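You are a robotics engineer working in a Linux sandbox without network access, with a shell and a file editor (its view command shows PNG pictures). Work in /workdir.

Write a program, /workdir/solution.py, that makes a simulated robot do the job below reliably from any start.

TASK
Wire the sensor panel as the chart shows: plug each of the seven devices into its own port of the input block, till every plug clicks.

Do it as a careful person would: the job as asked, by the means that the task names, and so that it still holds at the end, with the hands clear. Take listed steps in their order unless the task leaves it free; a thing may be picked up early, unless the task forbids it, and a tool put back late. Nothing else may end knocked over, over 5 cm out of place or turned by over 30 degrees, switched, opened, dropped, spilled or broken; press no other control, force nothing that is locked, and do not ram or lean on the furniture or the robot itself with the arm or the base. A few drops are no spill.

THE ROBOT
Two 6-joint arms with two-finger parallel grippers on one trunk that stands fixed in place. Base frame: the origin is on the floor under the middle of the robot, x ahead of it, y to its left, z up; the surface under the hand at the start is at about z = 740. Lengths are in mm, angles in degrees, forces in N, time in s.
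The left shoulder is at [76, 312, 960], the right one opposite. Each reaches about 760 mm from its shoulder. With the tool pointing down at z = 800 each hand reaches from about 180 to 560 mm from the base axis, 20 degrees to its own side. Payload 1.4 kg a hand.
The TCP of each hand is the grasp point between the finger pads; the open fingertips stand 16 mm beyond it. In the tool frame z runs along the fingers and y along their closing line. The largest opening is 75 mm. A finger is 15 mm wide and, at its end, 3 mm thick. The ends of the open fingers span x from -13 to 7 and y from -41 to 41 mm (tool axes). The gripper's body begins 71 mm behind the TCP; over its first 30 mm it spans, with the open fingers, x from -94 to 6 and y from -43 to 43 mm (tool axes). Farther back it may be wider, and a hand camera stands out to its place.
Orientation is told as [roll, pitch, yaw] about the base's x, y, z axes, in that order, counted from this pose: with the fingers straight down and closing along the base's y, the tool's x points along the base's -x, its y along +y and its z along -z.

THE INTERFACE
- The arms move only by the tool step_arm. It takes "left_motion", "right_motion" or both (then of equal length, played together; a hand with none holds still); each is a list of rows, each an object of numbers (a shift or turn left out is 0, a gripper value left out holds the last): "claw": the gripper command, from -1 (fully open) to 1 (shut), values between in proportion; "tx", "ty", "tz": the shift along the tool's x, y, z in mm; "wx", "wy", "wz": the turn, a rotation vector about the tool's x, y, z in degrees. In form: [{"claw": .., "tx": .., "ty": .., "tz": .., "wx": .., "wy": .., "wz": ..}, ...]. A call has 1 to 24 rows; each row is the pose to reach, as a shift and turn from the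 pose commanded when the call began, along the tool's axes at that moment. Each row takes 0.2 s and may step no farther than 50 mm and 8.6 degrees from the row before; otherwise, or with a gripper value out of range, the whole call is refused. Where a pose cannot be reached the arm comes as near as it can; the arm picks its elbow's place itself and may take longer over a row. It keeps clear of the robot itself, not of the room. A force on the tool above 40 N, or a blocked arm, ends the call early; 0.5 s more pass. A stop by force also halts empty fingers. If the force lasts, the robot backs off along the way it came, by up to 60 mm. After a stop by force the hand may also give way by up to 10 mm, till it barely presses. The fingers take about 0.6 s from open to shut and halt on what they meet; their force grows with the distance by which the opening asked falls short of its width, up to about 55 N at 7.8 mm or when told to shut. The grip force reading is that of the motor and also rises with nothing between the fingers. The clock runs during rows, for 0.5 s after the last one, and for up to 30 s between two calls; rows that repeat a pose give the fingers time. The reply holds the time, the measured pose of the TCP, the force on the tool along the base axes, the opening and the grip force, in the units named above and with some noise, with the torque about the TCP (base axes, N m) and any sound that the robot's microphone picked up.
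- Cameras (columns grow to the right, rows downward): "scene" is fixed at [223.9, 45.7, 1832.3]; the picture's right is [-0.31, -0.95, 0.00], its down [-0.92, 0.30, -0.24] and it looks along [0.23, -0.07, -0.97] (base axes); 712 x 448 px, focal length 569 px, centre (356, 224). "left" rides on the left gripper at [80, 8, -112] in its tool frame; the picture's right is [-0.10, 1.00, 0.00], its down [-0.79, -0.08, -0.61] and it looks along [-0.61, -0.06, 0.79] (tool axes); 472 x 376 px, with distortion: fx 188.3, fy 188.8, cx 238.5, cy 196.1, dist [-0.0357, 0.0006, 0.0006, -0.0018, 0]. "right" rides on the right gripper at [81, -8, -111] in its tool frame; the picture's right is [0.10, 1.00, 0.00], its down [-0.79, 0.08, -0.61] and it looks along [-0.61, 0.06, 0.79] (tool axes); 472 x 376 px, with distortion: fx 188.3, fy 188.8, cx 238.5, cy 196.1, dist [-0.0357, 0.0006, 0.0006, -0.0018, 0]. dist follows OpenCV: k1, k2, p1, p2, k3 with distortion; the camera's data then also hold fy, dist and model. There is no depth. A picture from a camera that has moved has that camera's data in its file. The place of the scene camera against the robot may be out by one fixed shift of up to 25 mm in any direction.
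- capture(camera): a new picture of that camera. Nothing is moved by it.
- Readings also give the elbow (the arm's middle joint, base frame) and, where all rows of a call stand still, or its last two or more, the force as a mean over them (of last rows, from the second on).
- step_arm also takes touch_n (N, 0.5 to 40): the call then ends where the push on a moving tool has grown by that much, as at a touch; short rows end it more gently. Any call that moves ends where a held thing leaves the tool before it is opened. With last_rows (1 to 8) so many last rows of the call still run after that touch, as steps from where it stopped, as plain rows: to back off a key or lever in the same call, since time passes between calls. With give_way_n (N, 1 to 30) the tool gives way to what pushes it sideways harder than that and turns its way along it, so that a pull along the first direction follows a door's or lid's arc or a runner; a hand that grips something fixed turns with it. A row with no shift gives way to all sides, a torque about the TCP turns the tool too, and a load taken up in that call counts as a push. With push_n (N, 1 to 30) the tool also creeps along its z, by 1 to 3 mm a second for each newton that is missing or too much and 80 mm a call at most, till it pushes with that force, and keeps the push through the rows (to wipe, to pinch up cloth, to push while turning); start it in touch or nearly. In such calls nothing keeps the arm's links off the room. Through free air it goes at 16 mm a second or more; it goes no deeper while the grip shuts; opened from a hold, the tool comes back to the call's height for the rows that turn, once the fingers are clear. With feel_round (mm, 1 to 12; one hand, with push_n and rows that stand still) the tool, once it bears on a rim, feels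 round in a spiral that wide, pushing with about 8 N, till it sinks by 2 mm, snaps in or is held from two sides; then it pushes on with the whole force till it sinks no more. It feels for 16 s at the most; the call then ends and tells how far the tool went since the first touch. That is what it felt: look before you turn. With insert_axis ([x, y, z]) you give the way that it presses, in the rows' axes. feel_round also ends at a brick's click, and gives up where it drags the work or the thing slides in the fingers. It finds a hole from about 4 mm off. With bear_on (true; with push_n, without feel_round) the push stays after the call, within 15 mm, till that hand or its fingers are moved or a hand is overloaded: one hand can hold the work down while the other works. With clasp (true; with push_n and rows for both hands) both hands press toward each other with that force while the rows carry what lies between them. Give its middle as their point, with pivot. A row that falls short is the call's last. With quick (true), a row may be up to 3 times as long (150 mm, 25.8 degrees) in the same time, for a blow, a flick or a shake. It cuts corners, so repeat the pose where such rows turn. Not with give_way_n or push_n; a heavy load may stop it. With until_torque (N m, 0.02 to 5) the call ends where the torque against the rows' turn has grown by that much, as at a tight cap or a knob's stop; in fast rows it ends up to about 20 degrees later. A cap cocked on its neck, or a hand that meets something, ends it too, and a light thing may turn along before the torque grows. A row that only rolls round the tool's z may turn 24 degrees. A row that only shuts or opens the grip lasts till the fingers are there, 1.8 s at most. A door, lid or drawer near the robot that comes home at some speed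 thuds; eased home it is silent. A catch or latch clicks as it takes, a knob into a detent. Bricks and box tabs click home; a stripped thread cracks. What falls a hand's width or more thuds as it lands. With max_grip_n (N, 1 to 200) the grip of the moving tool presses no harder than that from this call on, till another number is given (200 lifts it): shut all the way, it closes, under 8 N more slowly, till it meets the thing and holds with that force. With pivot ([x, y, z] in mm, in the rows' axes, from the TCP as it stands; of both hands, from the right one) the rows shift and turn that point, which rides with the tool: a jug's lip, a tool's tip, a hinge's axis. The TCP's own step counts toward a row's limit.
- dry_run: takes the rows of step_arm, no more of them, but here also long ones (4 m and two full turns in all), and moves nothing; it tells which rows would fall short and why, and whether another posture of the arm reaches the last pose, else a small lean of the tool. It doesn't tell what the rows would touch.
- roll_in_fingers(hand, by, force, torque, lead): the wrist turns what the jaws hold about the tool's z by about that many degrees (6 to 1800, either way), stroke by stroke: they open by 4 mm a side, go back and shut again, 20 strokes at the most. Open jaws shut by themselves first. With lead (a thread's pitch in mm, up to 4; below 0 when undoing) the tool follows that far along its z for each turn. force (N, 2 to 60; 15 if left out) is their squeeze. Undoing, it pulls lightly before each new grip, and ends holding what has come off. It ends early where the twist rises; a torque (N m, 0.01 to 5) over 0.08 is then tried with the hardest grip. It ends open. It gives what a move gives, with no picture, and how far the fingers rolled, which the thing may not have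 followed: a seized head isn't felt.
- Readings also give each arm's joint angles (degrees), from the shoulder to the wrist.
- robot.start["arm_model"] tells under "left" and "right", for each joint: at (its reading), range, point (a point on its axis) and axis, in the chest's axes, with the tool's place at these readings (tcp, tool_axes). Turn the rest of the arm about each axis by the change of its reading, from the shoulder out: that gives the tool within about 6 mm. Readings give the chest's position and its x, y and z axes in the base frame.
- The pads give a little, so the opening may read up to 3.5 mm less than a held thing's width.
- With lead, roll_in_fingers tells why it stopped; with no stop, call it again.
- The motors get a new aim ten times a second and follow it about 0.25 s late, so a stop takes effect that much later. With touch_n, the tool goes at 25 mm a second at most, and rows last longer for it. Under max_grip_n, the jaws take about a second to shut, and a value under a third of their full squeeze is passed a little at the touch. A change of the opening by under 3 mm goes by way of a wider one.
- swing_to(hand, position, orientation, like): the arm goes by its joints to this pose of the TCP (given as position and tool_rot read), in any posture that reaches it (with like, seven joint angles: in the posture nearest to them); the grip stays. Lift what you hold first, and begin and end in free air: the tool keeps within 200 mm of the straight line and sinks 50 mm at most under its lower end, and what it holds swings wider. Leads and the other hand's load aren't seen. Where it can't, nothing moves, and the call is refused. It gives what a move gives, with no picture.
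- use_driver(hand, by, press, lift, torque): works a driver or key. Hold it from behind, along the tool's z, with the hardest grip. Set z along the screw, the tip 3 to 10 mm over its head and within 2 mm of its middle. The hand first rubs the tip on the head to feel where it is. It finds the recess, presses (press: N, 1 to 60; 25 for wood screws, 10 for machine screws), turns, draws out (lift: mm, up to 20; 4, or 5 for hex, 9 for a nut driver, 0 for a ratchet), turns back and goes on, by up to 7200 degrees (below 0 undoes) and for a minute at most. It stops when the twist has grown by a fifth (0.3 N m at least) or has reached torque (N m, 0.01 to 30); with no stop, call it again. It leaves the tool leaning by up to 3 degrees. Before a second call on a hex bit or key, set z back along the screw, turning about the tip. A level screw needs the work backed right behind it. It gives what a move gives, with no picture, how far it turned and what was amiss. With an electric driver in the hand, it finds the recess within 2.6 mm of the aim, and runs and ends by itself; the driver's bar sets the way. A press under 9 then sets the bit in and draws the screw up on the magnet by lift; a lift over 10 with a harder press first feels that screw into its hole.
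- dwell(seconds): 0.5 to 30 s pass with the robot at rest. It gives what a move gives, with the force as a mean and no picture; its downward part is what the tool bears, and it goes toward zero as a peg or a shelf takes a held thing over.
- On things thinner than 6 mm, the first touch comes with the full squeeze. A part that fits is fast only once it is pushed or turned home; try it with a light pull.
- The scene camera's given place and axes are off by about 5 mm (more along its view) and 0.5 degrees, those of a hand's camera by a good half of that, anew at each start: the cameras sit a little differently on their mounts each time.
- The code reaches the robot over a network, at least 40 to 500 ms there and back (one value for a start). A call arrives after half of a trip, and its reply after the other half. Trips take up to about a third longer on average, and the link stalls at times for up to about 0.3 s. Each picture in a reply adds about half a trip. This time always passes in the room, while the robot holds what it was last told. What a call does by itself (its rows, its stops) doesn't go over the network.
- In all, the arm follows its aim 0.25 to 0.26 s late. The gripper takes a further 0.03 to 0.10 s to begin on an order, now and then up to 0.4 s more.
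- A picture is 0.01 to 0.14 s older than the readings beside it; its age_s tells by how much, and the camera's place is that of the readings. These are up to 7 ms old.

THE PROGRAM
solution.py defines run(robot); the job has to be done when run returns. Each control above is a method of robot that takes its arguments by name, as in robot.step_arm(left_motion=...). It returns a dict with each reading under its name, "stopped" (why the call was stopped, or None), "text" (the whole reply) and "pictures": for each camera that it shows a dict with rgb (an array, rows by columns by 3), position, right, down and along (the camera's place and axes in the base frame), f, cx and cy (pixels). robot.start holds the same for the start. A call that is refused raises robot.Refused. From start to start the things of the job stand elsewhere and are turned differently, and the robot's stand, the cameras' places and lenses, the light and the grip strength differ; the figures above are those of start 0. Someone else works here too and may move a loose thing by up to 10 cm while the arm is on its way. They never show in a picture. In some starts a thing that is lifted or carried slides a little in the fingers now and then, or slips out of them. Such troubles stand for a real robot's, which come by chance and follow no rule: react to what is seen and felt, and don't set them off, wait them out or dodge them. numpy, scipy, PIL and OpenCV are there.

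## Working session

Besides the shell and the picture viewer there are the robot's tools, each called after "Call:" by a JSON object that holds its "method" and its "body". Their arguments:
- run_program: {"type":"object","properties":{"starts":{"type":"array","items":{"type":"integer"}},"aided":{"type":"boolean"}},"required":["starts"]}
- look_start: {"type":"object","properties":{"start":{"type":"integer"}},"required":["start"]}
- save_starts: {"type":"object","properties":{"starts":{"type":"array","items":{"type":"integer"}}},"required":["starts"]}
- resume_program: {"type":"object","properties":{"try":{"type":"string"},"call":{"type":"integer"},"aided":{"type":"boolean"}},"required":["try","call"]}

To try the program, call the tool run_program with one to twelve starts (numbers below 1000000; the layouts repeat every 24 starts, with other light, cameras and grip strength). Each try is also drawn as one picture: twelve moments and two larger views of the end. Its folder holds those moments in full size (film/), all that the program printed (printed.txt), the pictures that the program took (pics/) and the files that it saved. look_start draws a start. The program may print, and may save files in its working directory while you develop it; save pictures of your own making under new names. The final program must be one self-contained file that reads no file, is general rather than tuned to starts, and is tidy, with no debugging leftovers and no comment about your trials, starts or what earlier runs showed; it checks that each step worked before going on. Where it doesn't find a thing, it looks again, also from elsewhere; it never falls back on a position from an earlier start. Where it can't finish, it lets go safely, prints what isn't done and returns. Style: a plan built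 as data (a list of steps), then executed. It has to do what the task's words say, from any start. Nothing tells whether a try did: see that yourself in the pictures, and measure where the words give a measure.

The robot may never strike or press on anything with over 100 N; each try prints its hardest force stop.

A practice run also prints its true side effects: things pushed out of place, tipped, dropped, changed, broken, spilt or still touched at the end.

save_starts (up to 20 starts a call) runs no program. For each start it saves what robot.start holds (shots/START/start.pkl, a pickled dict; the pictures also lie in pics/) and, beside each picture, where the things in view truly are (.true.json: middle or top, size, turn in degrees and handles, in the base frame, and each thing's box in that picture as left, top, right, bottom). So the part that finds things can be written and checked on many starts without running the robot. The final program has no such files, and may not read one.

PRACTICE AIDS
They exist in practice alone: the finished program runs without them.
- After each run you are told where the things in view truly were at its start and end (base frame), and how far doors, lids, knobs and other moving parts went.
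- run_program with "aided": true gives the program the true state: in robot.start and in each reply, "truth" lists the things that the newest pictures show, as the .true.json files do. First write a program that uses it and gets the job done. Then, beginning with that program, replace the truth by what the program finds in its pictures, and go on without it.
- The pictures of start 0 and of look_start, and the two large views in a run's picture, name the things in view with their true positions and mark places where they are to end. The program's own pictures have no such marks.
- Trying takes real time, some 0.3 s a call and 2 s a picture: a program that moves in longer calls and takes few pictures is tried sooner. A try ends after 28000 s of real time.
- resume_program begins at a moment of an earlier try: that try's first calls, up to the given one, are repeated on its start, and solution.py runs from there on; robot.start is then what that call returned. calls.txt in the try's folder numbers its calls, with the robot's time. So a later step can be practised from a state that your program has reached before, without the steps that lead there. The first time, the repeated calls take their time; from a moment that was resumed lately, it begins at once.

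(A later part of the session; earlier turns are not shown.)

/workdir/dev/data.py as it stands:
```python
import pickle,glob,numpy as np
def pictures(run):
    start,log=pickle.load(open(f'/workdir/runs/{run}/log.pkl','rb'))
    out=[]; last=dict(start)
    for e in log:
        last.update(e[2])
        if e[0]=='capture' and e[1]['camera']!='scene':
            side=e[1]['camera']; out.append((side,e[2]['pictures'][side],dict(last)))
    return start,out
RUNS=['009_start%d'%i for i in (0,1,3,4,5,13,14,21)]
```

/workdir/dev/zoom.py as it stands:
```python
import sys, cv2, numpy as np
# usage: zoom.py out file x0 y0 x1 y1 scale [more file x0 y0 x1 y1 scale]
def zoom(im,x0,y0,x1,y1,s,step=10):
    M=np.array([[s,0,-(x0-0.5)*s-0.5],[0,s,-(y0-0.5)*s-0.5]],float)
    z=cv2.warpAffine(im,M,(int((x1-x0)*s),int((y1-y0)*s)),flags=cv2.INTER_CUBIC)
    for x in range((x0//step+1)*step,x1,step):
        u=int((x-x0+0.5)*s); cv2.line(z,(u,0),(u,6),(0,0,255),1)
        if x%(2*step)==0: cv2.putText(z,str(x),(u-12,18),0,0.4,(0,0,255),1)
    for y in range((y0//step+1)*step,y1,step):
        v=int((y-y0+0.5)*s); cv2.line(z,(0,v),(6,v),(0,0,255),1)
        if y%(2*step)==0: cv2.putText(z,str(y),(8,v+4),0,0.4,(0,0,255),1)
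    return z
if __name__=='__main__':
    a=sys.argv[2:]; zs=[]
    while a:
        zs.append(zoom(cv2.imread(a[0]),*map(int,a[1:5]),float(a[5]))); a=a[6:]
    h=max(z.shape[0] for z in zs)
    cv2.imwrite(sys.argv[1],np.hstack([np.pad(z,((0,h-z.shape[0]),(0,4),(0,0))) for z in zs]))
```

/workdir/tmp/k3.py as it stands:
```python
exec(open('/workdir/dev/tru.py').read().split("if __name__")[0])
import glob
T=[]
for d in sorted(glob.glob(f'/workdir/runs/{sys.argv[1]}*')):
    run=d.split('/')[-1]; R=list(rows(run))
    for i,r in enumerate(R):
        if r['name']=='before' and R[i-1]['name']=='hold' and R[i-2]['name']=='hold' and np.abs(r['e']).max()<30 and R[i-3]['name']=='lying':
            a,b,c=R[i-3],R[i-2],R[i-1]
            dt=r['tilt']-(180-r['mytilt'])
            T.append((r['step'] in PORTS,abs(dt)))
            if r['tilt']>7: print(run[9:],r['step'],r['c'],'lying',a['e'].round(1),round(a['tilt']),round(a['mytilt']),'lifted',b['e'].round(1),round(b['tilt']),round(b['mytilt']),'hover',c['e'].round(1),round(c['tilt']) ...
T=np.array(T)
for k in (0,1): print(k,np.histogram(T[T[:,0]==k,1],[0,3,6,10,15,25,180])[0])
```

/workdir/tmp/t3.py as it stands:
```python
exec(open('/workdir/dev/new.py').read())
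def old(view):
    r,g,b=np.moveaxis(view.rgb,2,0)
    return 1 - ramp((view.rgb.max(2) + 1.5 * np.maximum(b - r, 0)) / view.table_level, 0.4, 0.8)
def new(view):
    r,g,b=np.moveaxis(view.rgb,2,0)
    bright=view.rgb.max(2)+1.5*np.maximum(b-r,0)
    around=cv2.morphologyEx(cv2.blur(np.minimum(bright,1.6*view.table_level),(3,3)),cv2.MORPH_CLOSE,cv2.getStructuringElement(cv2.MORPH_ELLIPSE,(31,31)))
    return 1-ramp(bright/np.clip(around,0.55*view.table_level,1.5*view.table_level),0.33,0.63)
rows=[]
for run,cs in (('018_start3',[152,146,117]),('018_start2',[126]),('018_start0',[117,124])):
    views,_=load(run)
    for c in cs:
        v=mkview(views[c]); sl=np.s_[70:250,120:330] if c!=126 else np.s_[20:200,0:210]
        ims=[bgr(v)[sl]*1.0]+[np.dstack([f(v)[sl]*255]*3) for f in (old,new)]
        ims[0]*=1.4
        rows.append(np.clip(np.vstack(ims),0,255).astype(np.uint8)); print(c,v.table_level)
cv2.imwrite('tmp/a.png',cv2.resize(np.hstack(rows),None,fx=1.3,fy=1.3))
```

```bash
cd /workdir; head -c 29000 src/j_actions.py
```

```text
# ---------------------------------------------------------------- the job

class Setback(Exception):
    """An attempt has failed; the step starts again from what the pictures show."""


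# Places to look from, for the left hand (the right one mirrors them): yaw, tilt, position.
REST, FIRST_REST = (0, 0, (-200, 430, 230)), (0, 0, (-200, 312, 230))
FIRST_VIEWS = [(45, -5, (-40, 140, 200)), (90, -20, (10, 130, 170)), (0, 10, (-40, 80, 150)), (-40, 40, (-40, 170, 130)),
               (20, 0, (-80, 100, 220)), (60, -10, (0, 60, 210))]
SURVEY = [(-10, 25, (-110, 260, 185)), (70, -20, (-120, 260, 185)), (95, -20, (50, 260, 185)), (-60, 15, (10, 290, 185))]
ARCH_VIEWS = [(-15, 35, (-140, 140, 205))]
ATTEMPTS = 8


def link(links, a, others):
    """The best evidence that a cable joins this plug or socket to one of the others."""
    return max([0.0] + [links.get(pair, 0.0) for b in others for pair in ((a, b), (b, a))])


def free_end(socket, plugs, links):
    """Of these plugs the one, if any, whose cable leads to the socket."""
    tail = standing(socket).at(PLUG_LENGTH)
    ties = {plug: link(links, plug, [socket]) - 0.7 * link(links, plug, plugs) + 0.3 * plug.score - cdist([tail], plug.cable).min() / 300
            for plug in plugs if np.linalg.norm(plug.at(PLUG_LENGTH) - tail) < CABLE_LENGTH}
    note('ties', [(p.at(33).round(), round(t, 2)) for p, t in ties.items()]) #DEV
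    return [plug for plug in ties if ties[plug] == max(ties.values()) and ties[plug] > -0.25]


def free_leads(plugs, links, sockets):
    """Those of the plugs whose lead has no end in a socket; those whose other end is in sight, if there are any."""
    plugs = [plug for plug in plugs if link(links, plug, sockets) <= max(0.3, link(links, plug, plugs))]
    return [plug for plug in plugs if link(links, plug, plugs) > 0.2] or plugs


def station(arm, yaw, tilt, position):
    return pose(tool_axes(arm.sign * yaw, tilt), np.multiply(position, [1, arm.sign, 1]))


class Fitting:
    """Gets a held plug from just over a socket into it. Places are told from its mouth: ahead, sideways, up."""

    def __init__(self, arm, held, yaw, mouth, plugged):
        self.arm, self.held, self.yaw, self.mouth, self.plugged = arm, held, yaw, mouth, plugged

    def tip(self):
        return rot(UP, -self.yaw) @ (placed(self.arm.tool(), self.held.tip) - self.mouth)

    def tool_for(self, tip, give=0.0, lean=None):
        held = self.held if lean is None else swivelled(self.held, lean)
        return upright(held, self.yaw, self.mouth + rot(UP, self.yaw) @ tip, give)

    def press_along(self, goal, speed):
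        self.arm.line(goal, speed=speed, free=False, pressing=(self.held.tip, -TOUCH * UP))
        self.arm.look(self.plugged)

    def find_mouth(self, give):
        """The camera can't tell well how far ahead the plug is. So its nose is set on the near rim and slid on till it drops in."""
        arm = self.arm
        for behind, aside in ((7, 0), (10, 0), (4, 1.5), (7, -1.5)):
            above = self.tool_for([-behind, aside, 6], give)
            arm.line(above, speed=0.3)
            arm.look(self.plugged)
            arm.settle(above, self.held.tip, [2.5, 1.0, 2.5], 2)
            note('before', 'yaw', self.yaw, 'give', give, 'tip', self.tip()) #DEV
            truth('before', arm, self.held) #DEV
            arm.line(shifted(above, -8 * UP), speed=0.08, free=False)
            rim = self.tip()[2]
            self.press_along(self.tool_for([16 - behind, aside, rim - 0.7], give), 0.015)
            note('lowered tip', self.tip(), 'rim', rim.round(1)) #DEV
            truth('lowered', arm, self.held) #DEV
            if self.tip()[2] < rim - 2 and self.tip()[0] < 14 - behind and abs(self.tip()[1]) < 4:
                return True
            self.withdraw()
        return False

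    def told_lean(self, beyond=0.0):
        """How the plug must lean in the fingers for its nose to be so far beyond the middle of the socket."""
        T, back = self.arm.tool(), back_of(self.held)
        run = (self.mouth + beyond * heading(self.yaw) - placed(T, self.held.at(back)))[:2]
        x, _, z = [*run, -math.sqrt(max(back ** 2 - run @ run, 1))] @ T[:3, :3]
        return math.degrees(math.atan2(x, z))

    def stand_up(self, lean):
        """Raises the wrist while the socket holds the plug's nose, so that the plug turns to this lean in a light grip."""
        self.arm.grip(0, max_grip_n=LIGHT_GRIP)
        behind, depth = 4.5, self.tip()[2] - 1
        for _ in range(3):
            self.press_along(self.tool_for([-behind, 0, depth], lean=lean), 0.15)
            self.held = swivelled(self.held, self.told_lean())
            note('stood up, lean', round(lean_of(self.held)), 'tip', self.tip(), 'gap', self.arm.gap) #DEV
            truth('stood', self.arm, self.held) #DEV
            if lean_of(self.held) < lean + 4:
                break
            behind += 0.6 * (lean_of(self.held) - lean)
        self.arm.grip(0, max_grip_n=200)

    def push(self, gives):
        """Pushes while rocking the hand to each of these angles, till the plug clicks."""
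        arm = self.arm
        for give in gives:
            if not arm.clicked:
                arm.ease_to(arm.leaning(self.tool_for([0, 0, self.tip()[2] - 3], give), self.held.tip, -PUSH * UP), 8)
                note('pressed', give, 'F', _DEV['last'][arm.side + '_ft_force'], 'tip', self.tip(), arm.clicked) #DEV
                truth('pressed', arm, self.held, True) #DEV
        arm.relax()
        return arm.clicked

    def push_home(self):
        """A plug only latches upright, and how it leans in the fingers is known to a few degrees at best."""
        surprise = self.told_lean(beyond=2.0) - lean_of(self.held)
        self.held = swivelled(self.held, lean_of(self.held) + surprise * np.interp(abs(surprise), [3, 8], [0.3, 0.7]))
        note('lean', round(lean_of(self.held)), 'surprise', round(surprise)) #DEV
        if lean_of(self.held) > PUSH_LEAN + 6:
            self.stand_up(PUSH_LEAN - 2)
        if self.push([1, 6]):
            return True
        self.stand_up(PUSH_LEAN - 9)
        return self.push([3, 9, 15, -3])

    def withdraw(self):
        """Draws the plug clear of the socket, pulling harder while it sticks."""
        arm = self.arm
        for pull in (3, 10, 18, 26):
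            arm.ease_to(arm.leaning(self.tool_for([0, 0, self.tip()[2] + 6], 3), self.held.tip, pull * UP), 5)
            note('pulled', pull, self.tip()) #DEV
            if self.tip()[2] > 2:
                break
        arm.line(self.tool_for([0, 0, ABOVE_SOCKET]), speed=0.3, free=False)


class Job:

    def __init__(self, robot):
        self.arms = {side: Arm(robot, side) for side in ('left', 'right')}
        self.bench = Bench()
        self.views = []

    # ---- getting about

    def look(self, arm):
        return arm.look(self.bench.plugged)

    def go(self, arm, goal, gap=None, held=None, strain=None, speed=1.0):
        """Takes the hand round the obstacles to the goal. Tells whether it got there."""
        balls = laden_balls(held) if held else hand_balls(max(gap or 0, 2 * round(arm.gap / 2)))
        path = route(arm, self.bench, goal, balls, strain)
        arrived = path is not None and not arm.follow(path, gap, speed)['cut']
        if held and arm.gap < 1.5:
            raise Setback('the lead has slipped out of the fingers')
        return arrived

    def rest(self, side):
        arm = self.arms[side]
        goal = station(arm, *(REST if arm.sightings else FIRST_REST))
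        if apart(arm.tool(), goal)[0] > 80:
            self.bench.arrange()
            if not self.go(arm, goal):
                arm.follow([arm.joints_for(goal, arm.rest)])
        return apart(arm.tool(), goal)[0] < 100

    def find_panel(self, side):
        """Learns where the panel is for this arm, and where the fingers are for its camera."""
        arm, views = self.arms[side], []
        for place in FIRST_VIEWS:
            q = arm.joints_for(station(arm, *place), arm.rest)
            if q is None:
                continue
            arm.follow([q], MAX_GAP)
            if not arm.sightings:
                view = arm.snapshot()
                T, share, _ = find_panel(view, TABLE_Z)
                note('first lock', share, inv(T @ inv(view.told))[:3, 3]) #DEV
                if share < 0.6:
                    continue
                panel = view.told @ inv(T)
                turn = math.degrees(math.atan2(panel[1, 0], panel[0, 0]))
                arm.base = inv(pose(rot(UP, turn), [*panel[:2, 3], TABLE_Z]))
            views.append(self.look(arm))
            if len(arm.sightings) >= 4:
                break
        self.bench.note_table([view for view in views if view.locked])
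        return len(arm.sightings) >= 2 and arm.find_fingers(views)

    def survey(self, arm, colours, places):
        """Looks over this arm's side of the table. Gives the loose plugs, and for each the evidence of where its cable ends."""
        bench = self.bench
        bench.arrange()
        if apart(arm.tool(), station(arm, *places[-1]))[0] < apart(arm.tool(), station(arm, *places[0]))[0]:
            places = places[::-1]
        self.views = []
        for place in places:
            if self.go(arm, station(arm, *place), 0.0):
                self.views.append(self.look(arm))
        bench.note_table(self.views)
        area = Bench.CELLS[bench.top & (arm.sign * Bench.CELLS[..., 1] > -40)][:, :2]
        bench.loose[arm.sign], links = [], {}
        for colour in colours:
            plugs = find_plugs(self.views, colour, area, [standing(socket) for socket in bench.plugged])
            sockets = [socket for socket in bench.plugged if colour_of(socket) == colour and not any(socket in pair for pair in bench.arches)]
            ends, names = plugs + [standing(socket) for socket in sockets], plugs + sockets
            for name, plug in zip(names, ends):
                endings, loose_end = trace_cable(self.views, plug, ends)
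                links.update({(name, names[number]): evidence for number, (evidence, _) in endings.items()})
                plug.cable = max(endings.values(), key=lambda ending: ending[0], default=loose_end)[1]
            bench.loose[arm.sign] += plugs
        number = {plug: i for i, plug in enumerate(bench.loose[arm.sign])} #DEV
        note('survey', [(i, p.colour[0], round(p.score, 2), *p.at(33).round().astype(int), round(bearing_of(p.axis)), round(rise_of(p.axis))) for p, i in number.items()], {(number.get(a, a), number.get(b, b)): round(float(v), 2) for (a, b), v in links.items()}) #DEV
        note('seated', {s: round(plug_score(self.views, standing(s)), 2) for s in SOCKETS if SOCKETS[s][1] * arm.sign > 0}, bench.plugged) #DEV
        keep_scene(self, arm) #DEV
        return bench.loose[arm.sign], links

    # ---- handling a plug

    def choose(self, arm, plugs):
        """A plug and the best grip on it. Far leads go first."""
        choices = []
        for plug in plugs:
            self.bench.arrange(but=plug)
            best = None
            for grips in (low_grips, top_grips, turned_grips, cable_grips):
                best = best_grip(arm, self.bench, grips(plug), best.cost if best else 50) or best
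            choices += [(best.cost - 5 * plug.score - plug.tip[0] / 30, plug, best)] if best else []
        note('choices', [(p.at(33)[:2].round(), g.way, round(g.cost, 1)) for _, p, g in choices]) #DEV
        if not choices:
            raise Setback('no plug can be taken')
        note('chosen', min(choices, key=lambda choice: choice[0])[2].way) #DEV
        return min(choices, key=lambda choice: choice[0])[1:]

    def refit(self, arm, plug, grip, earlier_views):
        """Looks at the plug again, and gives the grip as it has to be now."""
        view = self.look(arm)
        if earlier_views:
            seen = fit_plug(earlier_views + [view] * 3, plug, 2.5, 6)
        else:
            seen = slide_plug(view, plug, unit([plug.axis, np.cross(plug.axis, UP)]), [3.0, 3.0], turn=6.0)
        note('refit', seen.at(30) - plug.at(30), round(bearing_of(seen.axis) - bearing_of(plug.axis)), round(rise_of(seen.axis)), round(seen.score, 2), round(plug_score([view], seen), 2)) #DEV
        if plug_score([view], seen) < 0.2:
            if grip.plug is plug:
                raise Setback('the plug is not where it was')
            return grip
        R = Rotation.align_vectors([seen.axis], [plug.axis])[0].as_matrix()
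        change = pose(R, seen.tip - R @ plug.tip) if grip.plug is plug else np.eye(4)
        plug.tip, plug.axis = seen.tip, seen.axis
        return replace(grip, tool=change @ grip.tool)

    def pick(self, arm, plug, grip):
        """Takes the plug and lifts it. Gives its pose in the tool's frame."""
        bench, on_plug = self.bench, grip.plug is plug
        bench.arrange()
        bench.failed_grips.append(grip.tool)
        if not self.go(arm, shifted(grip.tool, ABOVE_PLUG * UP), grip.gap):
            raise Setback('the way to the plug is blocked')
        grip = self.refit(arm, plug, grip, self.views)
        if not arm.line(shifted(grip.tool, 14 * UP), speed=0.4):
            raise Setback('the plug is out of reach')
        grip = self.refit(arm, plug, grip, [])
        arm.settle(shifted(grip.tool, 12 * UP), PAD, [2.5, 2.5, 6], 2)
        held = self.between_fingers(arm, grip, 2.0 * on_plug, self.touch_down(arm, grip.tool))
        arm.send([arm.leaning(arm.tool(), PAD, -1.5 * UP)] * 3, 0)
        arm.line(shifted(arm.tool(), 30 * UP), speed=0.5, gap=0)
        if on_plug:
            held = self.check_hold(arm, held)
        elif arm.gap < 1.5:
            raise Setback('the cable is not in the fingers')
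        bench.failed_grips.pop()
        bench.lift(plug)
        return held

    def touch_down(self, arm, goal):
        """Lowers the hand to the goal, and on till the fingertips bear on the table if that is near. Tells whether it is."""
        spare = fingertip_height(goal, arm.gap)
        for deeper in spare + np.array([5, 10, 15]) if spare < 7 else [1]:
            arm.line(shifted(goal, -deeper * UP), speed=0.2, free=False)
            if arm.tool()[2, 3] > goal[2, 3] - deeper + 3.5:
                break
        return spare < 7

    def between_fingers(self, arm, grip, doubt, on_table):
        """Looks at the plug between the open fingers. Gives the pose in the tool's frame that it will have when they close."""
        view, plug = self.look(arm), grip.plug
        T = arm.tool()
        note('at grip, tool off', T[:3, 3] - grip.tool[:3, 3], 'tips', fingertip_height(T, arm.gap).round(1)) #DEV
        if T[2, 3] > grip.tool[2, 3] + 6.5:
            raise Setback('a finger stands on something')
        if doubt:
            seen = slide_plug(view, plug, unit([plug.axis, np.cross(plug.axis, UP)]), [doubt, 2.0], turn=doubt)
            plug = seen if seen.score > 0.2 else plug
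        if on_table:        # the touch tells the hand's height better than the pictures do
            T = shifted(T, -0.8 * np.clip(fingertip_height(T, arm.gap), -7, 3) * UP)
        lying = moved(plug, inv(T))
        axis = unit(lying.axis * [1, 0, 1])
        held = Plug(plug.colour, lying.at(grip.back) * [1, 0, 1] + grip.back * axis, axis)
        note('held back', round((held.tip - PAD) @ axis, 1), 'deep', round(np.cross(axis, held.tip - PAD)[1], 1), 'side', lying.at(grip.back)[1].round(1), 'lean', round(math.degrees(math.atan2(axis[0], axis[2]))), 'score', round(plug.score, 2)) #DEV
        truth('lying', arm, held) #DEV
        return held

    def check_hold(self, arm, held):
        """Looks how far the plug has slid along its axis; fails if it is not in the fingers."""
        view = self.look(arm)
        T = view.T @ inv(arm.mount)
        seen = moved(slide_plug(view, moved(held, T), (T[:3, :3] @ held.axis)[None], [5.0]), inv(T))
        note('hold gap', arm.gap, 'slide', round((seen.tip - held.tip) @ held.axis, 1), 'score', round(seen.score, 2), 'tip', seen.tip) #DEV
        truth('hold', arm, seen) #DEV
        if not 10 < arm.gap < 18.5:
            raise Setback('the plug is not in the fingers')
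        return seen if seen.score > 0.25 else held

    def lay_out(self, arm, held, socket):
        """Lets the lead's free end dangle, and sets it down where the way to the socket will leave it easy to take."""
        watch('picked', self, arm) #DEV
        goal = hang_pose(arm, self.bench, held, socket)
        if goal is not None and self.go(arm, goal, held=held):
            watch('hung', self, arm) #DEV
            arm.line(shifted(goal, -75 * UP), speed=0.2)
            watch('sunk', self, arm) #DEV

    def insert(self, arm, held, socket, strain):
        """Carries the held plug to the socket, pushes it home and lets go of it."""
        bench, mouth = self.bench, SOCKETS[socket]
        for yaw, give in approaches(arm, bench, held, socket)[:3]:
            if self.go(arm, upright(held, yaw, mouth + ABOVE_SOCKET * UP, give), held=held, strain=strain, speed=0.6):
                break
        else:
            raise Setback('the way to the socket is blocked')
        watch('hover', self, arm) #DEV
        held, arm.clicked = self.check_hold(arm, held), False
        if not fits_socket(held):
            raise Setback('the plug has slid in the fingers')
        fitting = Fitting(arm, held, yaw, mouth, bench.plugged)
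        if not (fitting.find_mouth(give) and fitting.push_home()):
            fitting.withdraw()
            raise Setback('the plug does not go in')
        bench.plugged.append(socket)
        arm.grip(RELEASE_GAP)
        arm.line(backed_off(arm.tool(), yaw), speed=0.5)

    def lay_down(self, arm, held, socket, strain):
        """Puts the held plug on the table; `socket` holds the lead's other end, if any does."""
        goal = lay_down_pose(arm, self.bench, held, socket)
        path = None if goal is None else route(arm, self.bench, shifted(goal, 25 * UP), laden_balls(held), strain)
        if path is not None and not arm.follow(path, speed=0.6)['cut']:
            arm.line(goal, speed=0.3, free=False)

    def let_go(self, arm):
        arm.grip(OPEN_GAP)
        arm.line(shifted(arm.tool(), 45 * UP), speed=0.5)

    def plug_in(self, socket, mate):
        """Plugs a lead into the socket: the one that hangs from the socket `mate` if that is plugged, else a free one."""
        side = 'left' if SOCKETS[socket][1] > 0 else 'right'
        arm, bench, colour = self.arms[side], self.bench, colour_of(socket)
        tethered = mate in bench.plugged
        if socket in bench.plugged or socket in PORTS and not tethered:
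            return socket in bench.plugged
        bench.forget_tries()
        colours = {colour_of(device) for device, port in WIRING if SOCKETS[device][1] * arm.sign > 0 and port not in bench.plugged}
        self.rest('left' if side == 'right' else 'right')
        for _ in range(ATTEMPTS):
            held, holder = None, mate if tethered else None

            def strain(T):
                span = np.linalg.norm(placed(T, held.at(PLUG_LENGTH)) - standing(mate).at(PLUG_LENGTH))
                return (max(span - TETHER + 30, 0) / 10) ** 2 if tethered else 0.0
            try:
                plugs, links = self.survey(arm, sorted(colours), SURVEY + ARCH_VIEWS * tethered)
                wanted = [plug for plug in plugs if plug.colour == colour]
                wanted = free_end(mate, wanted, links) if tethered else free_leads(wanted, links, bench.plugged)
                plug, grip = self.choose(arm, wanted)
                held = self.pick(arm, plug, grip)
                if not fits_socket(held):
                    raise Setback('the grip is not fit for a socket')
                if not tethered:
                    self.lay_out(arm, held, socket)
                self.insert(arm, held, socket, strain)
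                if tethered:
                    bench.arches[mate, socket] = arch(standing(mate), standing(socket))
                return True
            except Setback as setback:
                note('SETBACK', socket, setback) #DEV
                if held is not None and arm.gap > 1.5:
                    self.lay_down(arm, held, holder, strain)
                self.let_go(arm)
        return False


def make_plan():
    plan = [(step, side) for step in (Job.rest,) for side in ('left', 'right')]
    plan += [(step, side) for side in ('left', 'right') for step in (Job.find_panel, Job.rest)]
    for device, port in WIRING:
        plan += [(Job.plug_in, device, port), (Job.plug_in, port, device)]
    return plan + [(Job.rest, side) for side in ('left', 'right')]


def run(robot):
    job = Job(robot)
    for step, *arguments in make_plan():
        note('=== STEP', step.__name__, arguments) #DEV
        if not step(job, *arguments):
            print('Not done:', step.__name__, *arguments)
            if step is Job.find_panel:
                return
```

```bash
cd /workdir; cat build.py; cat dev/devtools.py; ls dev tmp | head -150; cat tmp/ed.py; ls runs | tail -15
```

```text
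import glob,sys,re
src=''.join(open(f).read() for f in sorted(glob.glob('/workdir/src/*.py')))
if 'final' in sys.argv:
    src=''.join(l for l in src.splitlines(True) if not l.rstrip().endswith('#DEV'))
else:
    src+=open('/workdir/dev/devtools.py').read()
    for a in sys.argv[1:]:
        src+='\n'+(open(a).read() if a.endswith('.py') else a)+'\n'
compile(src,'solution.py','exec')
open('/workdir/solution.py','w').write(src)
print(len(src.splitlines()),'lines')


import pickle as _pickle, time as _time, traceback as _traceback
np.set_printoptions(precision=1, suppress=True, linewidth=250, legacy='1.25')
_DEV = {'calls': 0, 't': 0, 'trace': None}


def note(*a):
    if _DEV['trace'] is None:
        _DEV['trace'] = open('trace.txt', 'w')
    text = ' '.join(np.array2string(x, precision=2 if np.abs(x).max() <= 1 else 1) if isinstance(x, np.ndarray) else str(x) for x in a).replace('array', '')
    print(f"#{_DEV['calls']} t{_DEV['t']:.0f} c{_time.process_time():.0f}", text, file=_DEV['trace'], flush=True)


def _dump(item):
    with open('views.pkl', 'ab') as f:
        _pickle.dump(item, f)


def keep(arm, view):
    view.call = _DEV['calls']
    _dump(('view', dict(call=view.call, side=arm.side, rgb=view.rgb.astype(np.uint8), T=view.T, focus=view.focus, centre=view.centre, dist=view.distortion,
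                        state={k: v for k, v in vars(arm).items() if k not in ('robot', 'chain', 'sightings')}, gap=arm.gap, mount=arm.mount, locked=view.locked, level=view.table_level, base=arm.base, told=view.told, q=arm.q)))


def keep_scene(job, arm):
    b = job.bench
    _dump(('scene', dict(call=_DEV['calls'], side=arm.side, views=[v.call for v in job.views], plugs=[(p.colour, p.tip, p.axis, p.score) for p in b.loose[arm.sign]],
                         cables=[p.cable for p in b.loose[arm.sign]], plugged=list(b.plugged), arches=dict(b.arches), top=b.top, bare=b.seen_bare,
                         arm={k: v for k, v in vars(arm).items() if k not in ('robot', 'chain')}, chain=vars(arm.chain))))


CALL_LIMIT = 1000


class _Enough(Exception):
    pass


class _Spy:
    def __init__(self, robot):
        self._robot, self.start, self.Refused = robot, robot.start, robot.Refused

    def __getattr__(self, name):
        def call(**kw):
            if _DEV['calls'] > CALL_LIMIT:
                raise _Enough()
            r = getattr(self._robot, name)(**kw)
            _DEV['calls'] += 1
            _DEV['last'] = r
            _DEV['t'] = r.get('t', _DEV['t'])
            if name != 'capture':
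                side = 'left' if 'left_motion' in kw or kw.get('hand') == 'left' else 'right'
                extra = [l for l in r['text'].split('\n') if not l.startswith(('left_', 'right_', 'chest', 't:', 'left joints', 'right joints', 'stops so far'))]
                options = {k: v for k, v in kw.items() if 'motion' not in k and k not in ('insert_axis', 'like', 'position', 'orientation')}
                if extra or options:
                    note('  call', name, side, 'F', r[side + '_ft_force'], 'gap', r[side + '_finger_gap'], options or '', [e[:150] for e in extra])
            return r
        return call


_run = run


def run(robot):
    try:
        _run(_Spy(robot))
    except _Enough:
        note('CALL LIMIT')
        print('call limit')
    except Exception:
        note(_traceback.format_exc())
        raise


def restore(robot, run, call):
    """Job state as it was at about this call of an earlier run."""
    import glob
    f, scenes, views = open(glob.glob(f'/workdir/runs/{run}/views.pkl')[0], 'rb'), [], []
    while True:
        try:
            kind, d = _pickle.load(f)
        except Exception:
            break
        if d['call'] <= call and kind != 'move':
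            (scenes if kind == 'scene' else views).append(d)
    job = Job.__new__(Job)
    job.arms, job.bench, job.views = {}, Bench(), []
    for sc in scenes:
        arm = Arm.__new__(Arm)
        vars(arm).update(sc['arm'])
        arm.chain = Chain.__new__(Chain)
        vars(arm.chain).update(sc['chain'])
        for v in views:
            if v['side'] == arm.side and 'state' in v:
                vars(arm).update(v['state'])
        arm.robot, arm.aim, arm.aim_is_sure = robot, None, False
        arm.take(robot.start)
        job.arms[arm.side] = arm
        b = job.bench
        b.plugged, b.arches, b.seen_bare = list(sc['plugged']), dict(sc['arches']), sc['bare']
        b.loose[arm.sign] = [Plug(*p, c) for p, c in zip(sc['plugs'], sc['cables'])]
    job.bench.note_table([])
    job.bench.arrange()
    _DEV['calls'] = call
    return job


def true_plug(arm, near):
    """The true plug nearest to this point of the panel frame."""
    near = placed(inv(arm.base), near)
    plugs = [t for t in _DEV['last'].get('truth', []) if t['name'].endswith('plug')]
    if not plugs:
        return None
    t = min(plugs, key=lambda t: np.linalg.norm(near - t['centre']))
    return t['centre'], 'tilt', t['tilt'], 'yaw', t['yaw'], t['foot_top_z']


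cv2.setNumThreads(1)


def truth(name, arm, held, picture=False):
    if 'truth' not in arm.robot.start:
        return
    if picture:
        keep_quiet = arm.robot.capture(camera=arm.side)
    mine = moved(held, arm.tool())
    near = placed(inv(arm.base), mine.at(26.5))
    plugs = [t for t in _DEV['last'].get('truth', []) if t['name'].endswith('plug')]
    if plugs:
        t = min(plugs, key=lambda t: np.linalg.norm(near - t['centre']))
        note('TRUTH', repr((name, arm.side, mine.at(26.5).round(1).tolist(), mine.axis.round(3).tolist(), arm.tool()[:3, 1].round(3).tolist(), t['centre'], t['tilt'], t['yaw'], t['foot_top_z'])))


def watch(name, job, arm):
    if 'truth' not in arm.robot.start or job.bench.plugged and job.bench.plugged[-1] in DEVICES:
        return
    r = arm.robot.capture(camera='scene')
    now = [(*placed(arm.base, t['centre']).round().astype(int).tolist(), int(t['yaw']), int(t['tilt'])) for t in r['truth'] if t['name'].endswith('plug')]
    old = _DEV.get('plugs', [])
    note('WATCH', name, [p for p in now if not old or min(np.linalg.norm(np.subtract(p[:3], o[:3])) for o in old) > 6])
    _DEV['plugs'] = now
dev:
arm.py
base.py
cage.py
cam0.py
crop.py
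data.py
devtools.py
exp1.py
exp2.py
exp3.py
exp4.py
exp5.py
exp6.py
exp7.py
exp8.py
held.py
kin.py
lay.py
lib.py
new.py
ov.py
prof.py
sheet.py
show.py
sum.py
t3.py
top.py
tr.sh
tru.py
tru2.py
vis.py
x1.py
x2.py
x3.py
x4.py
x5.py
x6.py
x7.py
xr.sh
zoom.py

tmp:
a.png
arm.py
b.png
b1.png
b2.png
b3.png
ba.pkl
ba.py
blobs.py
c.png
ct.pkl
e.py
e1.py
e2.py
ed.py
fitm.py
fr.py
h1.py
h2.py
h3.py
held.pkl
j1.pkl
j1.py
k1.pkl
k1.py
k2.py
k3.py
k4.py
k5.py
k6.py
k7.py
k8.py
kp.py
locks.pkl
m0.png
m1.png
m2.png
m3.png
m4.png
m5.png
meas.py
mont.py
p1.py
p2.py
p3.py
plugs.pkl
probe2.pkl
q1.py
q2.py
q3.py
q4.py
r1.py
reach.py
s0.txt
s1.txt
s2.txt
s3.txt
src_019
src_021
src_027
src_029
t.py
t1.py
t10.py
t2.py
t3.py
t4.py
t5.py
t6.py
t7.py
t8.py
t9.py
tr.py
tr16.pkl
z.py
z0.png
z1.png
z2.png
def sub(f,a,b):
    f='/workdir/src/'+f; s=open(f).read(); assert s.count(a)==1,(f,s.count(a),a); open(f,'w').write(s.replace(a,b))
def cut(f,a,b,new):
    "replace from a up to (not including) b"
    f='/workdir/src/'+f; s=open(f).read(); assert s.count(a)==1,(f,s.count(a),a); i=s.index(a); j=s.index(b,i+1) if b else len(s); open(f,'w').write(s[:i]+new+s[j:])
028_start5
028_start7
028_start8
029_start1
029_start10
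029_start11
029_start12
029_start18
029_start20
029_start22
029_start4
029_start5
029_start7
029_start8
029_start9
```

```bash
cd /workdir; cat dev/sum.py dev/show.py dev/top.py dev/t3.py; cat tmp/k8.py
```

```text
# sum.py RUNPREFIX [bad] : one line per attempt
import sys,re,glob
def nums(s): return [float(x) for x in re.findall(r'-?\d+\.?\d*(?:e-?\d+)?',s)]
bad='bad' in sys.argv
for d in sorted(glob.glob(f'/workdir/runs/{sys.argv[1]}*')):
    print('==',d.split('/')[-1],open(d+'/printed.txt').read().strip().replace('\n','; ')[-200:]); line=''; step=''; last=None; hs=0; first=True; tally=[0,0]
    def flush(end):
        global line,last
        out=f'{step} {line}{end}'; plain=end=='OK' and line.count('(')==1 and 'p' not in line and 'STOP' not in line
        tally[end!='OK']+=1
        if (line or out!=last) and not (bad and plain): print(out.replace('-0 ','0 ').replace('-0,','0,').replace('-0)','0)').replace('/-0/','/0/').replace('the grip is not fit for a socket','unfit'))
        last=out; line=''
    for l in open(d+'/trace.txt'):
        m=re.match(r'#(\d+) t\d+ c\d+ +(.*)',l)
        if not m: continue
        c,t=m.groups()
        if t.startswith('=== STEP'):
            if line: flush('OK')
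            step=re.findall(r"'([^']*)'",t); step=step[0] if step else ''
        elif t.startswith('SETBACK'): flush(f'!!#{c} '+t[8+len(step)+1:])
        elif t.startswith('chosen'): line+=f'#{c} g'+re.sub(r'[\s.]+',' ',t[6:]).replace('[ ','[').replace(' ]',']').strip()+' '; first=True
        elif t.startswith('at grip'): line+=f'z{nums(t)[-1]:.0f}'
        elif t.startswith('held back'): n=nums(t); line+=f'b{n[0]:.0f}d{n[1]:.0f}s{n[2]:.0f} '; hs=0
        elif t.startswith('hold gap'):
            n=nums(t); hs+=1
            if hs<2 or abs(n[1])>3: line+=f'h{n[0]:.0f}/{n[1]:.0f} '
        elif t.startswith('before'):
            y=nums(t[t.index('yaw'):]); line+=(f'y{y[0]:.0f}#{c}' if first else ''); first=False
        elif t.startswith('lowered'): n=nums(t); line+=f'({n[0]:.0f},{n[1]:.0f},{n[2]-n[3]:.0f})'
        elif t.startswith('stood'): line+=f'u{nums(t)[0]:.0f}'
        elif t.startswith('pressed'): line+='C' if t.endswith('True') else 'p'
        elif t.startswith('pulled'): line+='^'
        elif 'leant' in t or 'stopped in' in t: line+=f'<STOP#{c}>'
        elif 'Traceback' in t: line+=' CRASH'
    if line: flush('OK')
    print('   ok/setbacks',tally,'calls',c)
# show.py run scale cols call...   (call may be sN for the survey ending at N)
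exec(open('/workdir/dev/new.py').read())
run,s,cols=sys.argv[1],float(sys.argv[2]),int(sys.argv[3])
views,scenes=load(run); ims=[]
for a in sys.argv[4:]:
    sc=scenes[max(k for k in scenes if k<=int(a[1:]))] if a[0]=='s' else None
    for c in (sc['views'] if sc else [max(k for k in views if k<=int(a))]):
        v=mkview(views[c]); im=bgr(v,s)
        if im.mean()<70: im=np.clip(im*(70/im.mean()),0,255).astype(np.uint8)
        if sc:
            for i,p in enumerate(sc['plugs']):
                draw_plug(im,v,Plug(*p),s); cv2.putText(im,str(i),tuple((v.project(p[1]+8*p[2])*s).astype(int).tolist()),0,0.45,(255,255,255),1)
            for P in sc['cables']: draw_path(im,v,P,s)
            for P in sc['arches'].values(): draw_path(im,v,P[::2],s,(255,255,0))
        im=im[:int(300*s)]
        cv2.putText(im,str(c),(4,16),0,0.55,(0,255,255),2); ims.append(im)
cv2.imwrite('/workdir/tmp/a.png',tile(ims,cols))
# top.py RUN cols call... : for each survey, its view from above, cropped, with the plugs found
exec(open('/workdir/dev/new.py').read())
ims=[]; cols=int(sys.argv[1]); s=1.15
for a in sys.argv[2:]:
    if '_' in a: views,scenes=load(a); name=a[9:]; continue
    sc=scenes[max(k for k in scenes if k<=int(a))]; sg=1 if sc['side']=='left' else -1
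    # plan view made from the survey's most upright picture
    X=grid(np.arange(200,-230,-1/s),sg*np.arange(430,-10,-1/s)[::sg],[8]); h=len(np.arange(200,-230,-1/s)); X=X.reshape(h,-1,3)
    acc=np.zeros(X.shape); best=np.zeros(X.shape[:2])
    for c in sc['views']:
        v=mkview(views[c]); uv=v.project(X); w=v.shows(uv)*(unit(v.T[:3,3]-X)[...,2]**2)*(1.25 if abs(v.T[0,3]-30)<90 and v.T[2,2]<-0.8 else 1)
        px=sample(v.rgb,uv)*(100/v.rgb.mean()); acc=np.where((w>best)[...,None],px,acc); best=np.maximum(best,w)
    im=np.ascontiguousarray(acc[...,::-1].clip(0,255).astype(np.uint8))
    def px(P): return np.stack([((430-P[...,1]) if sg>0 else (10-P[...,1]))*s,(200-P[...,0])*s],-1).astype(np.int32)
    for i,p in enumerate(sc['plugs']):
        P=Plug(*p); cv2.arrowedLine(im,tuple(px(P.at(54)).tolist()),tuple(px(P.tip).tolist()),(0,0,255),1,cv2.LINE_AA); cv2.putText(im,str(i),tuple(px(P.at(-8)).tolist()),0,0.45,(255,255,255),1)
    cv2.putText(im,f"{name} {sc['call']}",(4,16),0,0.55,(0,255,255),2); ims.append(im)
cv2.imwrite('/workdir/tmp/a.png',tile(ims,cols))
# t3.py RUN from to : trace with the truth lines put as errors
exec(open('/workdir/dev/tru.py').read().split("if __name__")[0])
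run,a,b=sys.argv[1],int(sys.argv[2]),int(sys.argv[3]); ex=sys.argv[4] if len(sys.argv)>4 else 'look |follow|route cost|yaws|WATCH|survey|ties|choices|refit|settle|hang for|call step'
R=iter(rows(run)); line=''
for l in open(f'/workdir/runs/{run}/trace.txt'):
    m=re.match(r'#(\d+) t\d+ c\d+ +(.*)',l)
    if not m: continue
    c,t=int(m.group(1)),m.group(2)
    if t.startswith('TRUTH'):
        r=next(R); t=f"<{r['name']} e {r['e'][0]:.1f},{r['e'][1]:.1f},{r['e'][2]:.1f} t{r['tilt']:.0f} m{r['mytilt']:.0f}>" if np.abs(r['e']).max()<30 else '<>'
        if a<=c<=b: line+=' '+t
        continue
    if a<=c<=b and not re.search(ex,t):
        if line: print(line)
        line=f'#{c} '+re.sub(r'  +',' ',t).replace('[ ','[')[:260]
print(line)
exec(open('/workdir/dev/new.py').read())
import re
def nums(s): return [float(x) for x in re.findall(r'-?\d+\.?\d*(?:e-?\d+)?',s)]
tot=0
for d in sorted(glob.glob(f'/workdir/runs/{sys.argv[1]}*')):
    run=d.split('/')[-1]; views,scenes=load(run); S=sorted(scenes); picks=[]; 
    for l in open(d+'/trace.txt'):
        m=re.match(r'#(\d+) t\d+ c\d+ +(.*)',l)
        if not m: continue
        c,t=int(m.group(1)),m.group(2)
        if t.startswith('chosen'): cur=dict(s=c,way=nums(t))
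        if t.startswith('held back'): cur['c']=c
        if t.startswith('hold gap') and 'gap' not in cur: cur['gap']=nums(t)[0]; picks.append(cur)
    for p in picks:
        sc=scenes[p['s']]; v=views[max(k for k in views if k<=p['c'])]; T=v['T']@inv(v['mount']); pad=placed(T,PAD)
        P=[Plug(*q,c) for q,c in zip(sc['plugs'],sc['cables'])]; me=min(P,key=lambda q:np.linalg.norm(q.at(34)-pad)); tot+=1
        others=[q for q in P if q is not me and np.linalg.norm(q.at(54)-me.cable[-1])>8 and np.linalg.norm(me.at(54)-q.cable[-1])>8]
        nxt=[scenes[k] for k in S if k>p['s'] and scenes[k]['side']==sc['side']]
        if not others or not nxt: continue
        def dense(c): return (c[:-1,None]+np.linspace(0,1,3)[:,None]*np.diff(c,axis=0)[:,None]).reshape(-1,3)
        dist=[cdist(me.at(np.arange(24,48,3.)),dense(q.cable)).min() for q in others]
        N=[Plug(*q) for q in nxt[0]['plugs']]
        mv=[min([np.linalg.norm(q.at(30)-n.at(30)) for n in N if n.colour==q.colour] or [999]) for q in others]
        if min(dist)<21 or max(m for m,q in zip(mv,others))>60 and max(q.score for m,q in zip(mv,others) if m>60)>0.55: print(run[9:],p['s'],[int(x) for x in p['way']],'gap',p['gap'],'near',[(round(a),round(b)) for a,b in sorted(zip(dist,mv)) if a<21 or b>60])
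print(tot)
```

```bash
cd /workdir; cat dev/new.py; sed -i "s/sc=scenes\[p\['s'\]\]/p['s']=max(k for k in S if k<=p['s']); sc=scenes[p['s']]/" tmp/k8.py; python3 tmp/k8.py 029 2>&1 | tail -40
```

```text
import glob,os,sys,pickle,time
sys.path.insert(0,'/workdir/dev')
for _f in sorted(glob.glob('/workdir/src/*.py')):
    exec(compile(open(_f).read(),_f,'exec'))
from data import *
from zoom import zoom
np.set_printoptions(precision=2,suppress=True,linewidth=200)
def tile(ims,cols):
    h=max(i.shape[0] for i in ims); w=max(i.shape[1] for i in ims)
    rows=(len(ims)+cols-1)//cols
    M=np.zeros((rows*h,cols*w,3),np.uint8)
    for k,i in enumerate(ims): M[(k//cols)*h:(k//cols)*h+i.shape[0],(k%cols)*w:(k%cols)*w+i.shape[1]]=i
    return M
def bgr(view,s=1):
    return cv2.resize(np.ascontiguousarray(view.rgb[:,:,::-1]).clip(0,255).astype(np.uint8),None,fx=s,fy=s,interpolation=cv2.INTER_CUBIC)
def overlay(view,M,T,s=2,without=()):
    im=bgr(view,s)
    idx,uv,n,off,found=M.match(view,T,2,without)
    for p,o,f in zip(uv,off,found):
        cv2.circle(im,tuple(((p+0.5)*s-0.5).round().astype(int)),1,(0,255,0) if f and abs(o)<0.8 else (0,0,255),-1)
    return im
def reading_of(rep,side):
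    return pose(Rotation.from_euler('xyz',rep[side+'_tool_rot'],degrees=True).as_matrix()@DOWN_POSE,rep[side+'_position'])
def load(run):
    f=open(glob.glob(f'/workdir/runs/{run}*/views.pkl')[0] if '_' in run else run,'rb'); views={}; scenes={}
    while True:
        try: k,d=pickle.load(f)
        except Exception: break
        if k!='move': (views if k=='view' else scenes)[d['call']]=d
    return views,scenes
def mkview(d):
    T=d['told']
    v=View(dict(rgb=d['rgb'],f=d['focus'][0],fy=d['focus'][1],cx=d['centre'][0],cy=d['centre'][1],dist=d['dist'],right=T[:3,0],down=T[:3,1],along=T[:3,2],position=T[:3,3]))
    v.T=d['T']; v.blind=v.cover(hand_silhouette(d['gap']),2,d['mount']); v.table_level=d['level']; v.call=d['call']; v.locked=d['locked']
    return v
def mkarm(sc):
    a=Arm.__new__(Arm); vars(a).update(sc['arm']); a.chain=Chain.__new__(Chain); vars(a.chain).update(sc['chain']); return a
def draw_plug(im,v,p,s,col=(0,0,255)):
    toward=v.T[:3,3]-p.at(30); side=unit(np.cross(p.axis,toward))
    b=np.array([0,10.9,11,21.9,22,40,54]); r=plug_radius(b)
    P=np.vstack([p.at(b)+r[:,None]*side,(p.at(b)-r[:,None]*side)[::-1]])
    cv2.polylines(im,[np.round(((v.project(P)+.5)*s-.5)*8).astype(np.int32)],True,col,1,cv2.LINE_AA,3)
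def draw_path(im,v,P,s,col=(255,0,255)):
    for u in v.project(P): cv2.circle(im,tuple(np.round((u+.5)*s-.5).astype(int).tolist()),1,col,-1)
def note(*a): pass
def keep(*a): pass
1 349 [72, 0, 0, 32] gap 14.2 near [(171, 63)]
1 433 [67, 0, 0, 32] gap 14.0 near [(146, 173), (158, 208)]
1 472 [59, 0, -10, 32] gap 14.0 near [(125, 192), (128, 204)]
10 101 [60, 0, 0, 32] gap 14.3 near [(8, 1), (9, 2), (87, 96)]
10 190 [72, 0, 10, 32] gap 14.4 near [(20, 1)]
10 370 [67, 0, -10, 32] gap 13.9 near [(2, 173)]
10 436 [59, 0, 0, 32] gap 14.3 near [(7, 13)]
10 665 [63, 8, 0, 24] gap 14.1 near [(17, 36)]
11 77 [65, 0, 0, 32] gap 14.4 near [(10, 37), (18, 1)]
11 169 [100, 0, 0, 32, 34] gap 14.4 near [(17, 0), (18, 0)]
11 276 [69, 0, 0, 32] gap 15.3 near [(8, 57), (8, 35)]
11 358 [59, -8, 0, 32] gap 14.3 near [(3, 161)]
12 200 [69, 0, 10, 32] gap 14.3 near [(6, 999), (7, 2), (9, 0), (84, 999)]
18 73 [72, 0, -10, 32] gap 14.6 near [(6, 1), (8, 0)]
18 236 [63, 8, 0, 32] gap 14.3 near [(14, 6), (15, 0)]
20 305 [72, 8, -10, 32] gap 14.2 near [(2, 55)]
20 404 [65, -8, 0, 32] gap 14.4 near [(5, 14), (9, 1)]
20 462 [72, 8, 0, 32] gap 16.8 near [(14, 3), (15, 4)]
20 649 [63, 0, -10, 32] gap 14.3 near [(4, 147)]
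22 76 [64, 0, 0, 32] gap 14.2 near [(10, 6), (10, 3)]
22 136 [59, 0, 10, 32] gap 14.4 near [(120, 64), (203, 117)]
22 178 [61, -8, 0, 32] gap 14.0 near [(9, 1), (21, 8)]
22 212 [59, 0, 0, 32] gap 14.0 near [(28, 172), (31, 133)]
22 253 [63, 8, 0, 32] gap 14.2 near [(8, 16), (8, 18)]
22 350 [63, -8, 10, 32] gap 14.4 near [(296, 154), (298, 161)]
22 497 [100, 0, 0, 24, 34] gap 14.5 near [(6, 145)]
22 520 [59, 0, 0, 32] gap 14.1 near [(5, 221)]
4 72 [64, -8, 10, 32] gap 14.2 near [(21, 26)]
5 157 [61, 0, 0, 32] gap 13.9 near [(15, 157), (33, 164)]
5 202 [59, 0, 0, 32] gap 14.2 near [(6, 143), (86, 90)]
5 760 [59, 0, 0, 32] gap 14.2 near [(12, 35), (12, 55)]
7 85 [67, 0, 0, 32] gap 14.4 near [(6, 3)]
7 126 [85, -15, 20, 32, 34] gap 14.2 near [(46, 86), (121, 65), (123, 64)]
7 216 [69, 0, 0, 32] gap 14.3 near [(5, 16), (8, 45), (74, 999), (345, 999)]
8 290 [65, 0, -10, 32] gap 14.1 near [(18, 35)]
8 519 [63, 0, 0, 32] gap 14.6 near [(121, 190), (122, 148)]
9 117 [59, 0, 0, 32] gap 14.3 near [(95, 78), (193, 306)]
9 341 [63, 0, 0, 32] gap 14.4 near [(42, 167)]
9 381 [62, 0, 0, 32] gap 14.4 near [(9, 51), (13, 67), (14, 60)]
210
```

```bash
cd /workdir; python3 tmp/k3.py 029 2>&1 | tail -30; for r in 024 025 026 027 028 029; do ls -d runs/${r}_* 2>/dev/null | wc -l; for d in runs/${r}_*; do echo -n "$(tail -1 $d/calls.txt | cut -c1-6):$(stat -c %y $d/calls.txt | cut -c12-16) "; done; echo; done
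```

```text
10 NET 117 lying [1.7 1.5 0.9] 89 103 lifted [ 2.5 -0.2  1. ] 88 103 hover [ 2.3 -0.4  1.5] 12 180
10 BIN C 681 lying [-1.8 -0.9  1. ] 87 101 lifted [-0.3 -0.7  1.2] 87 102 hover [-0.4  0.1 -0.2] 9 180
11 NET 92 lying [1.  2.5 2.3] 84 101 lifted [ 1.9 -0.1  3.1] 86 101 hover [ 2.7 -0.7  0.5] 9 180
11 BIN C 851 lying [ 0.4 -0.6  0.1] 97 90 lifted [ 0.9 -0.2  0.7] 97 90 hover [-2.8  0.9 -7.6] 93 180
12 NET 89 lying [0.4 0.1 0.8] 91 90 lifted [ 0.8 -1.6 -0.3] 91 90 hover [ 0.7 -1.   0.8] 8 173
12 BIN B 264 lying [1.2 0.9 1.3] 91 90 lifted [1.8 1.  0.5] 92 90 hover [ 4.3 -0.6  3.3] 26 180
18 NET 89 lying [ 1.4  0.7 -0.7] 88 90 lifted [ 2.1 -1.1 -2.1] 88 89 hover [ 1.3 -0.8  1.8] 14 173
20 24 V 240 lying [1.9 2.2 0.2] 77 99 lifted [ 4.4  1.4 -1.6] 77 100 hover [  5.9   0.8 -11.7] 41 176
20 24 V 321 lying [-2.   0.4  3. ] 103 91 lifted [-2.   0.5  2.2] 101 91 hover [-2.9 -0.8 -0.6] 20 173
20 24 V 421 lying [0.3 0.4 2.9] 95 102 lifted [-0.9  0.2 -4.6] 99 102 hover [-2.7 -0.9 -2.6] 24 180
5 24 V 312 lying [ 0.7 -2.3  1.7] 91 90 lifted [1.  0.1 1.1] 90 90 hover [0.9 0.6 0. ] 11 169
8 NET 87 lying [-0.   0.6 -0.6] 89 90 lifted [ 0.1 -0.8 -1.6] 89 90 hover [ 7.6 -0.5  2. ] 27 176
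9 24 V 177 lying [ 1.  -2.3  1.3] 90 90 lifted [0.8 0.3 0.2] 89 91 hover [-3.6 -0.5 -3.1] 33 169
9 24 V 237 lying [ 1.2 -2.1  1.4] 91 90 lifted [ 1.  -0.1  1.6] 91 90 hover [ 0.4 -0.7 -0.6] 9 172
0 [60  9  1  0  0  2]
1 [43  9  6  2  3  1]
1
101 18:00:00 
1
133 21:00:00 
3
205 38:00:00 205 36:00:00 213 37:00:00 
6
231 43:00:00 231 57:00:00 231 37:00:00 231 42:00:00 231 44:00:00 231 44:00:00 
8
271 55:00:00 271 63:00:00 271 53:00:00 271 55:00:00 271 53:00:00 271 51:00:00 271 51:00:00 271 54:00:00 
12
717 15:00:00 895 20:00:00 1164 2:00:00 717 16:00:00 754 15:00:00 1008 2:00:00 690 14:00:00 674 14:00:00 878 18:00:00 819 17:00:00 816 16:00:00 687 14:00:00 
```

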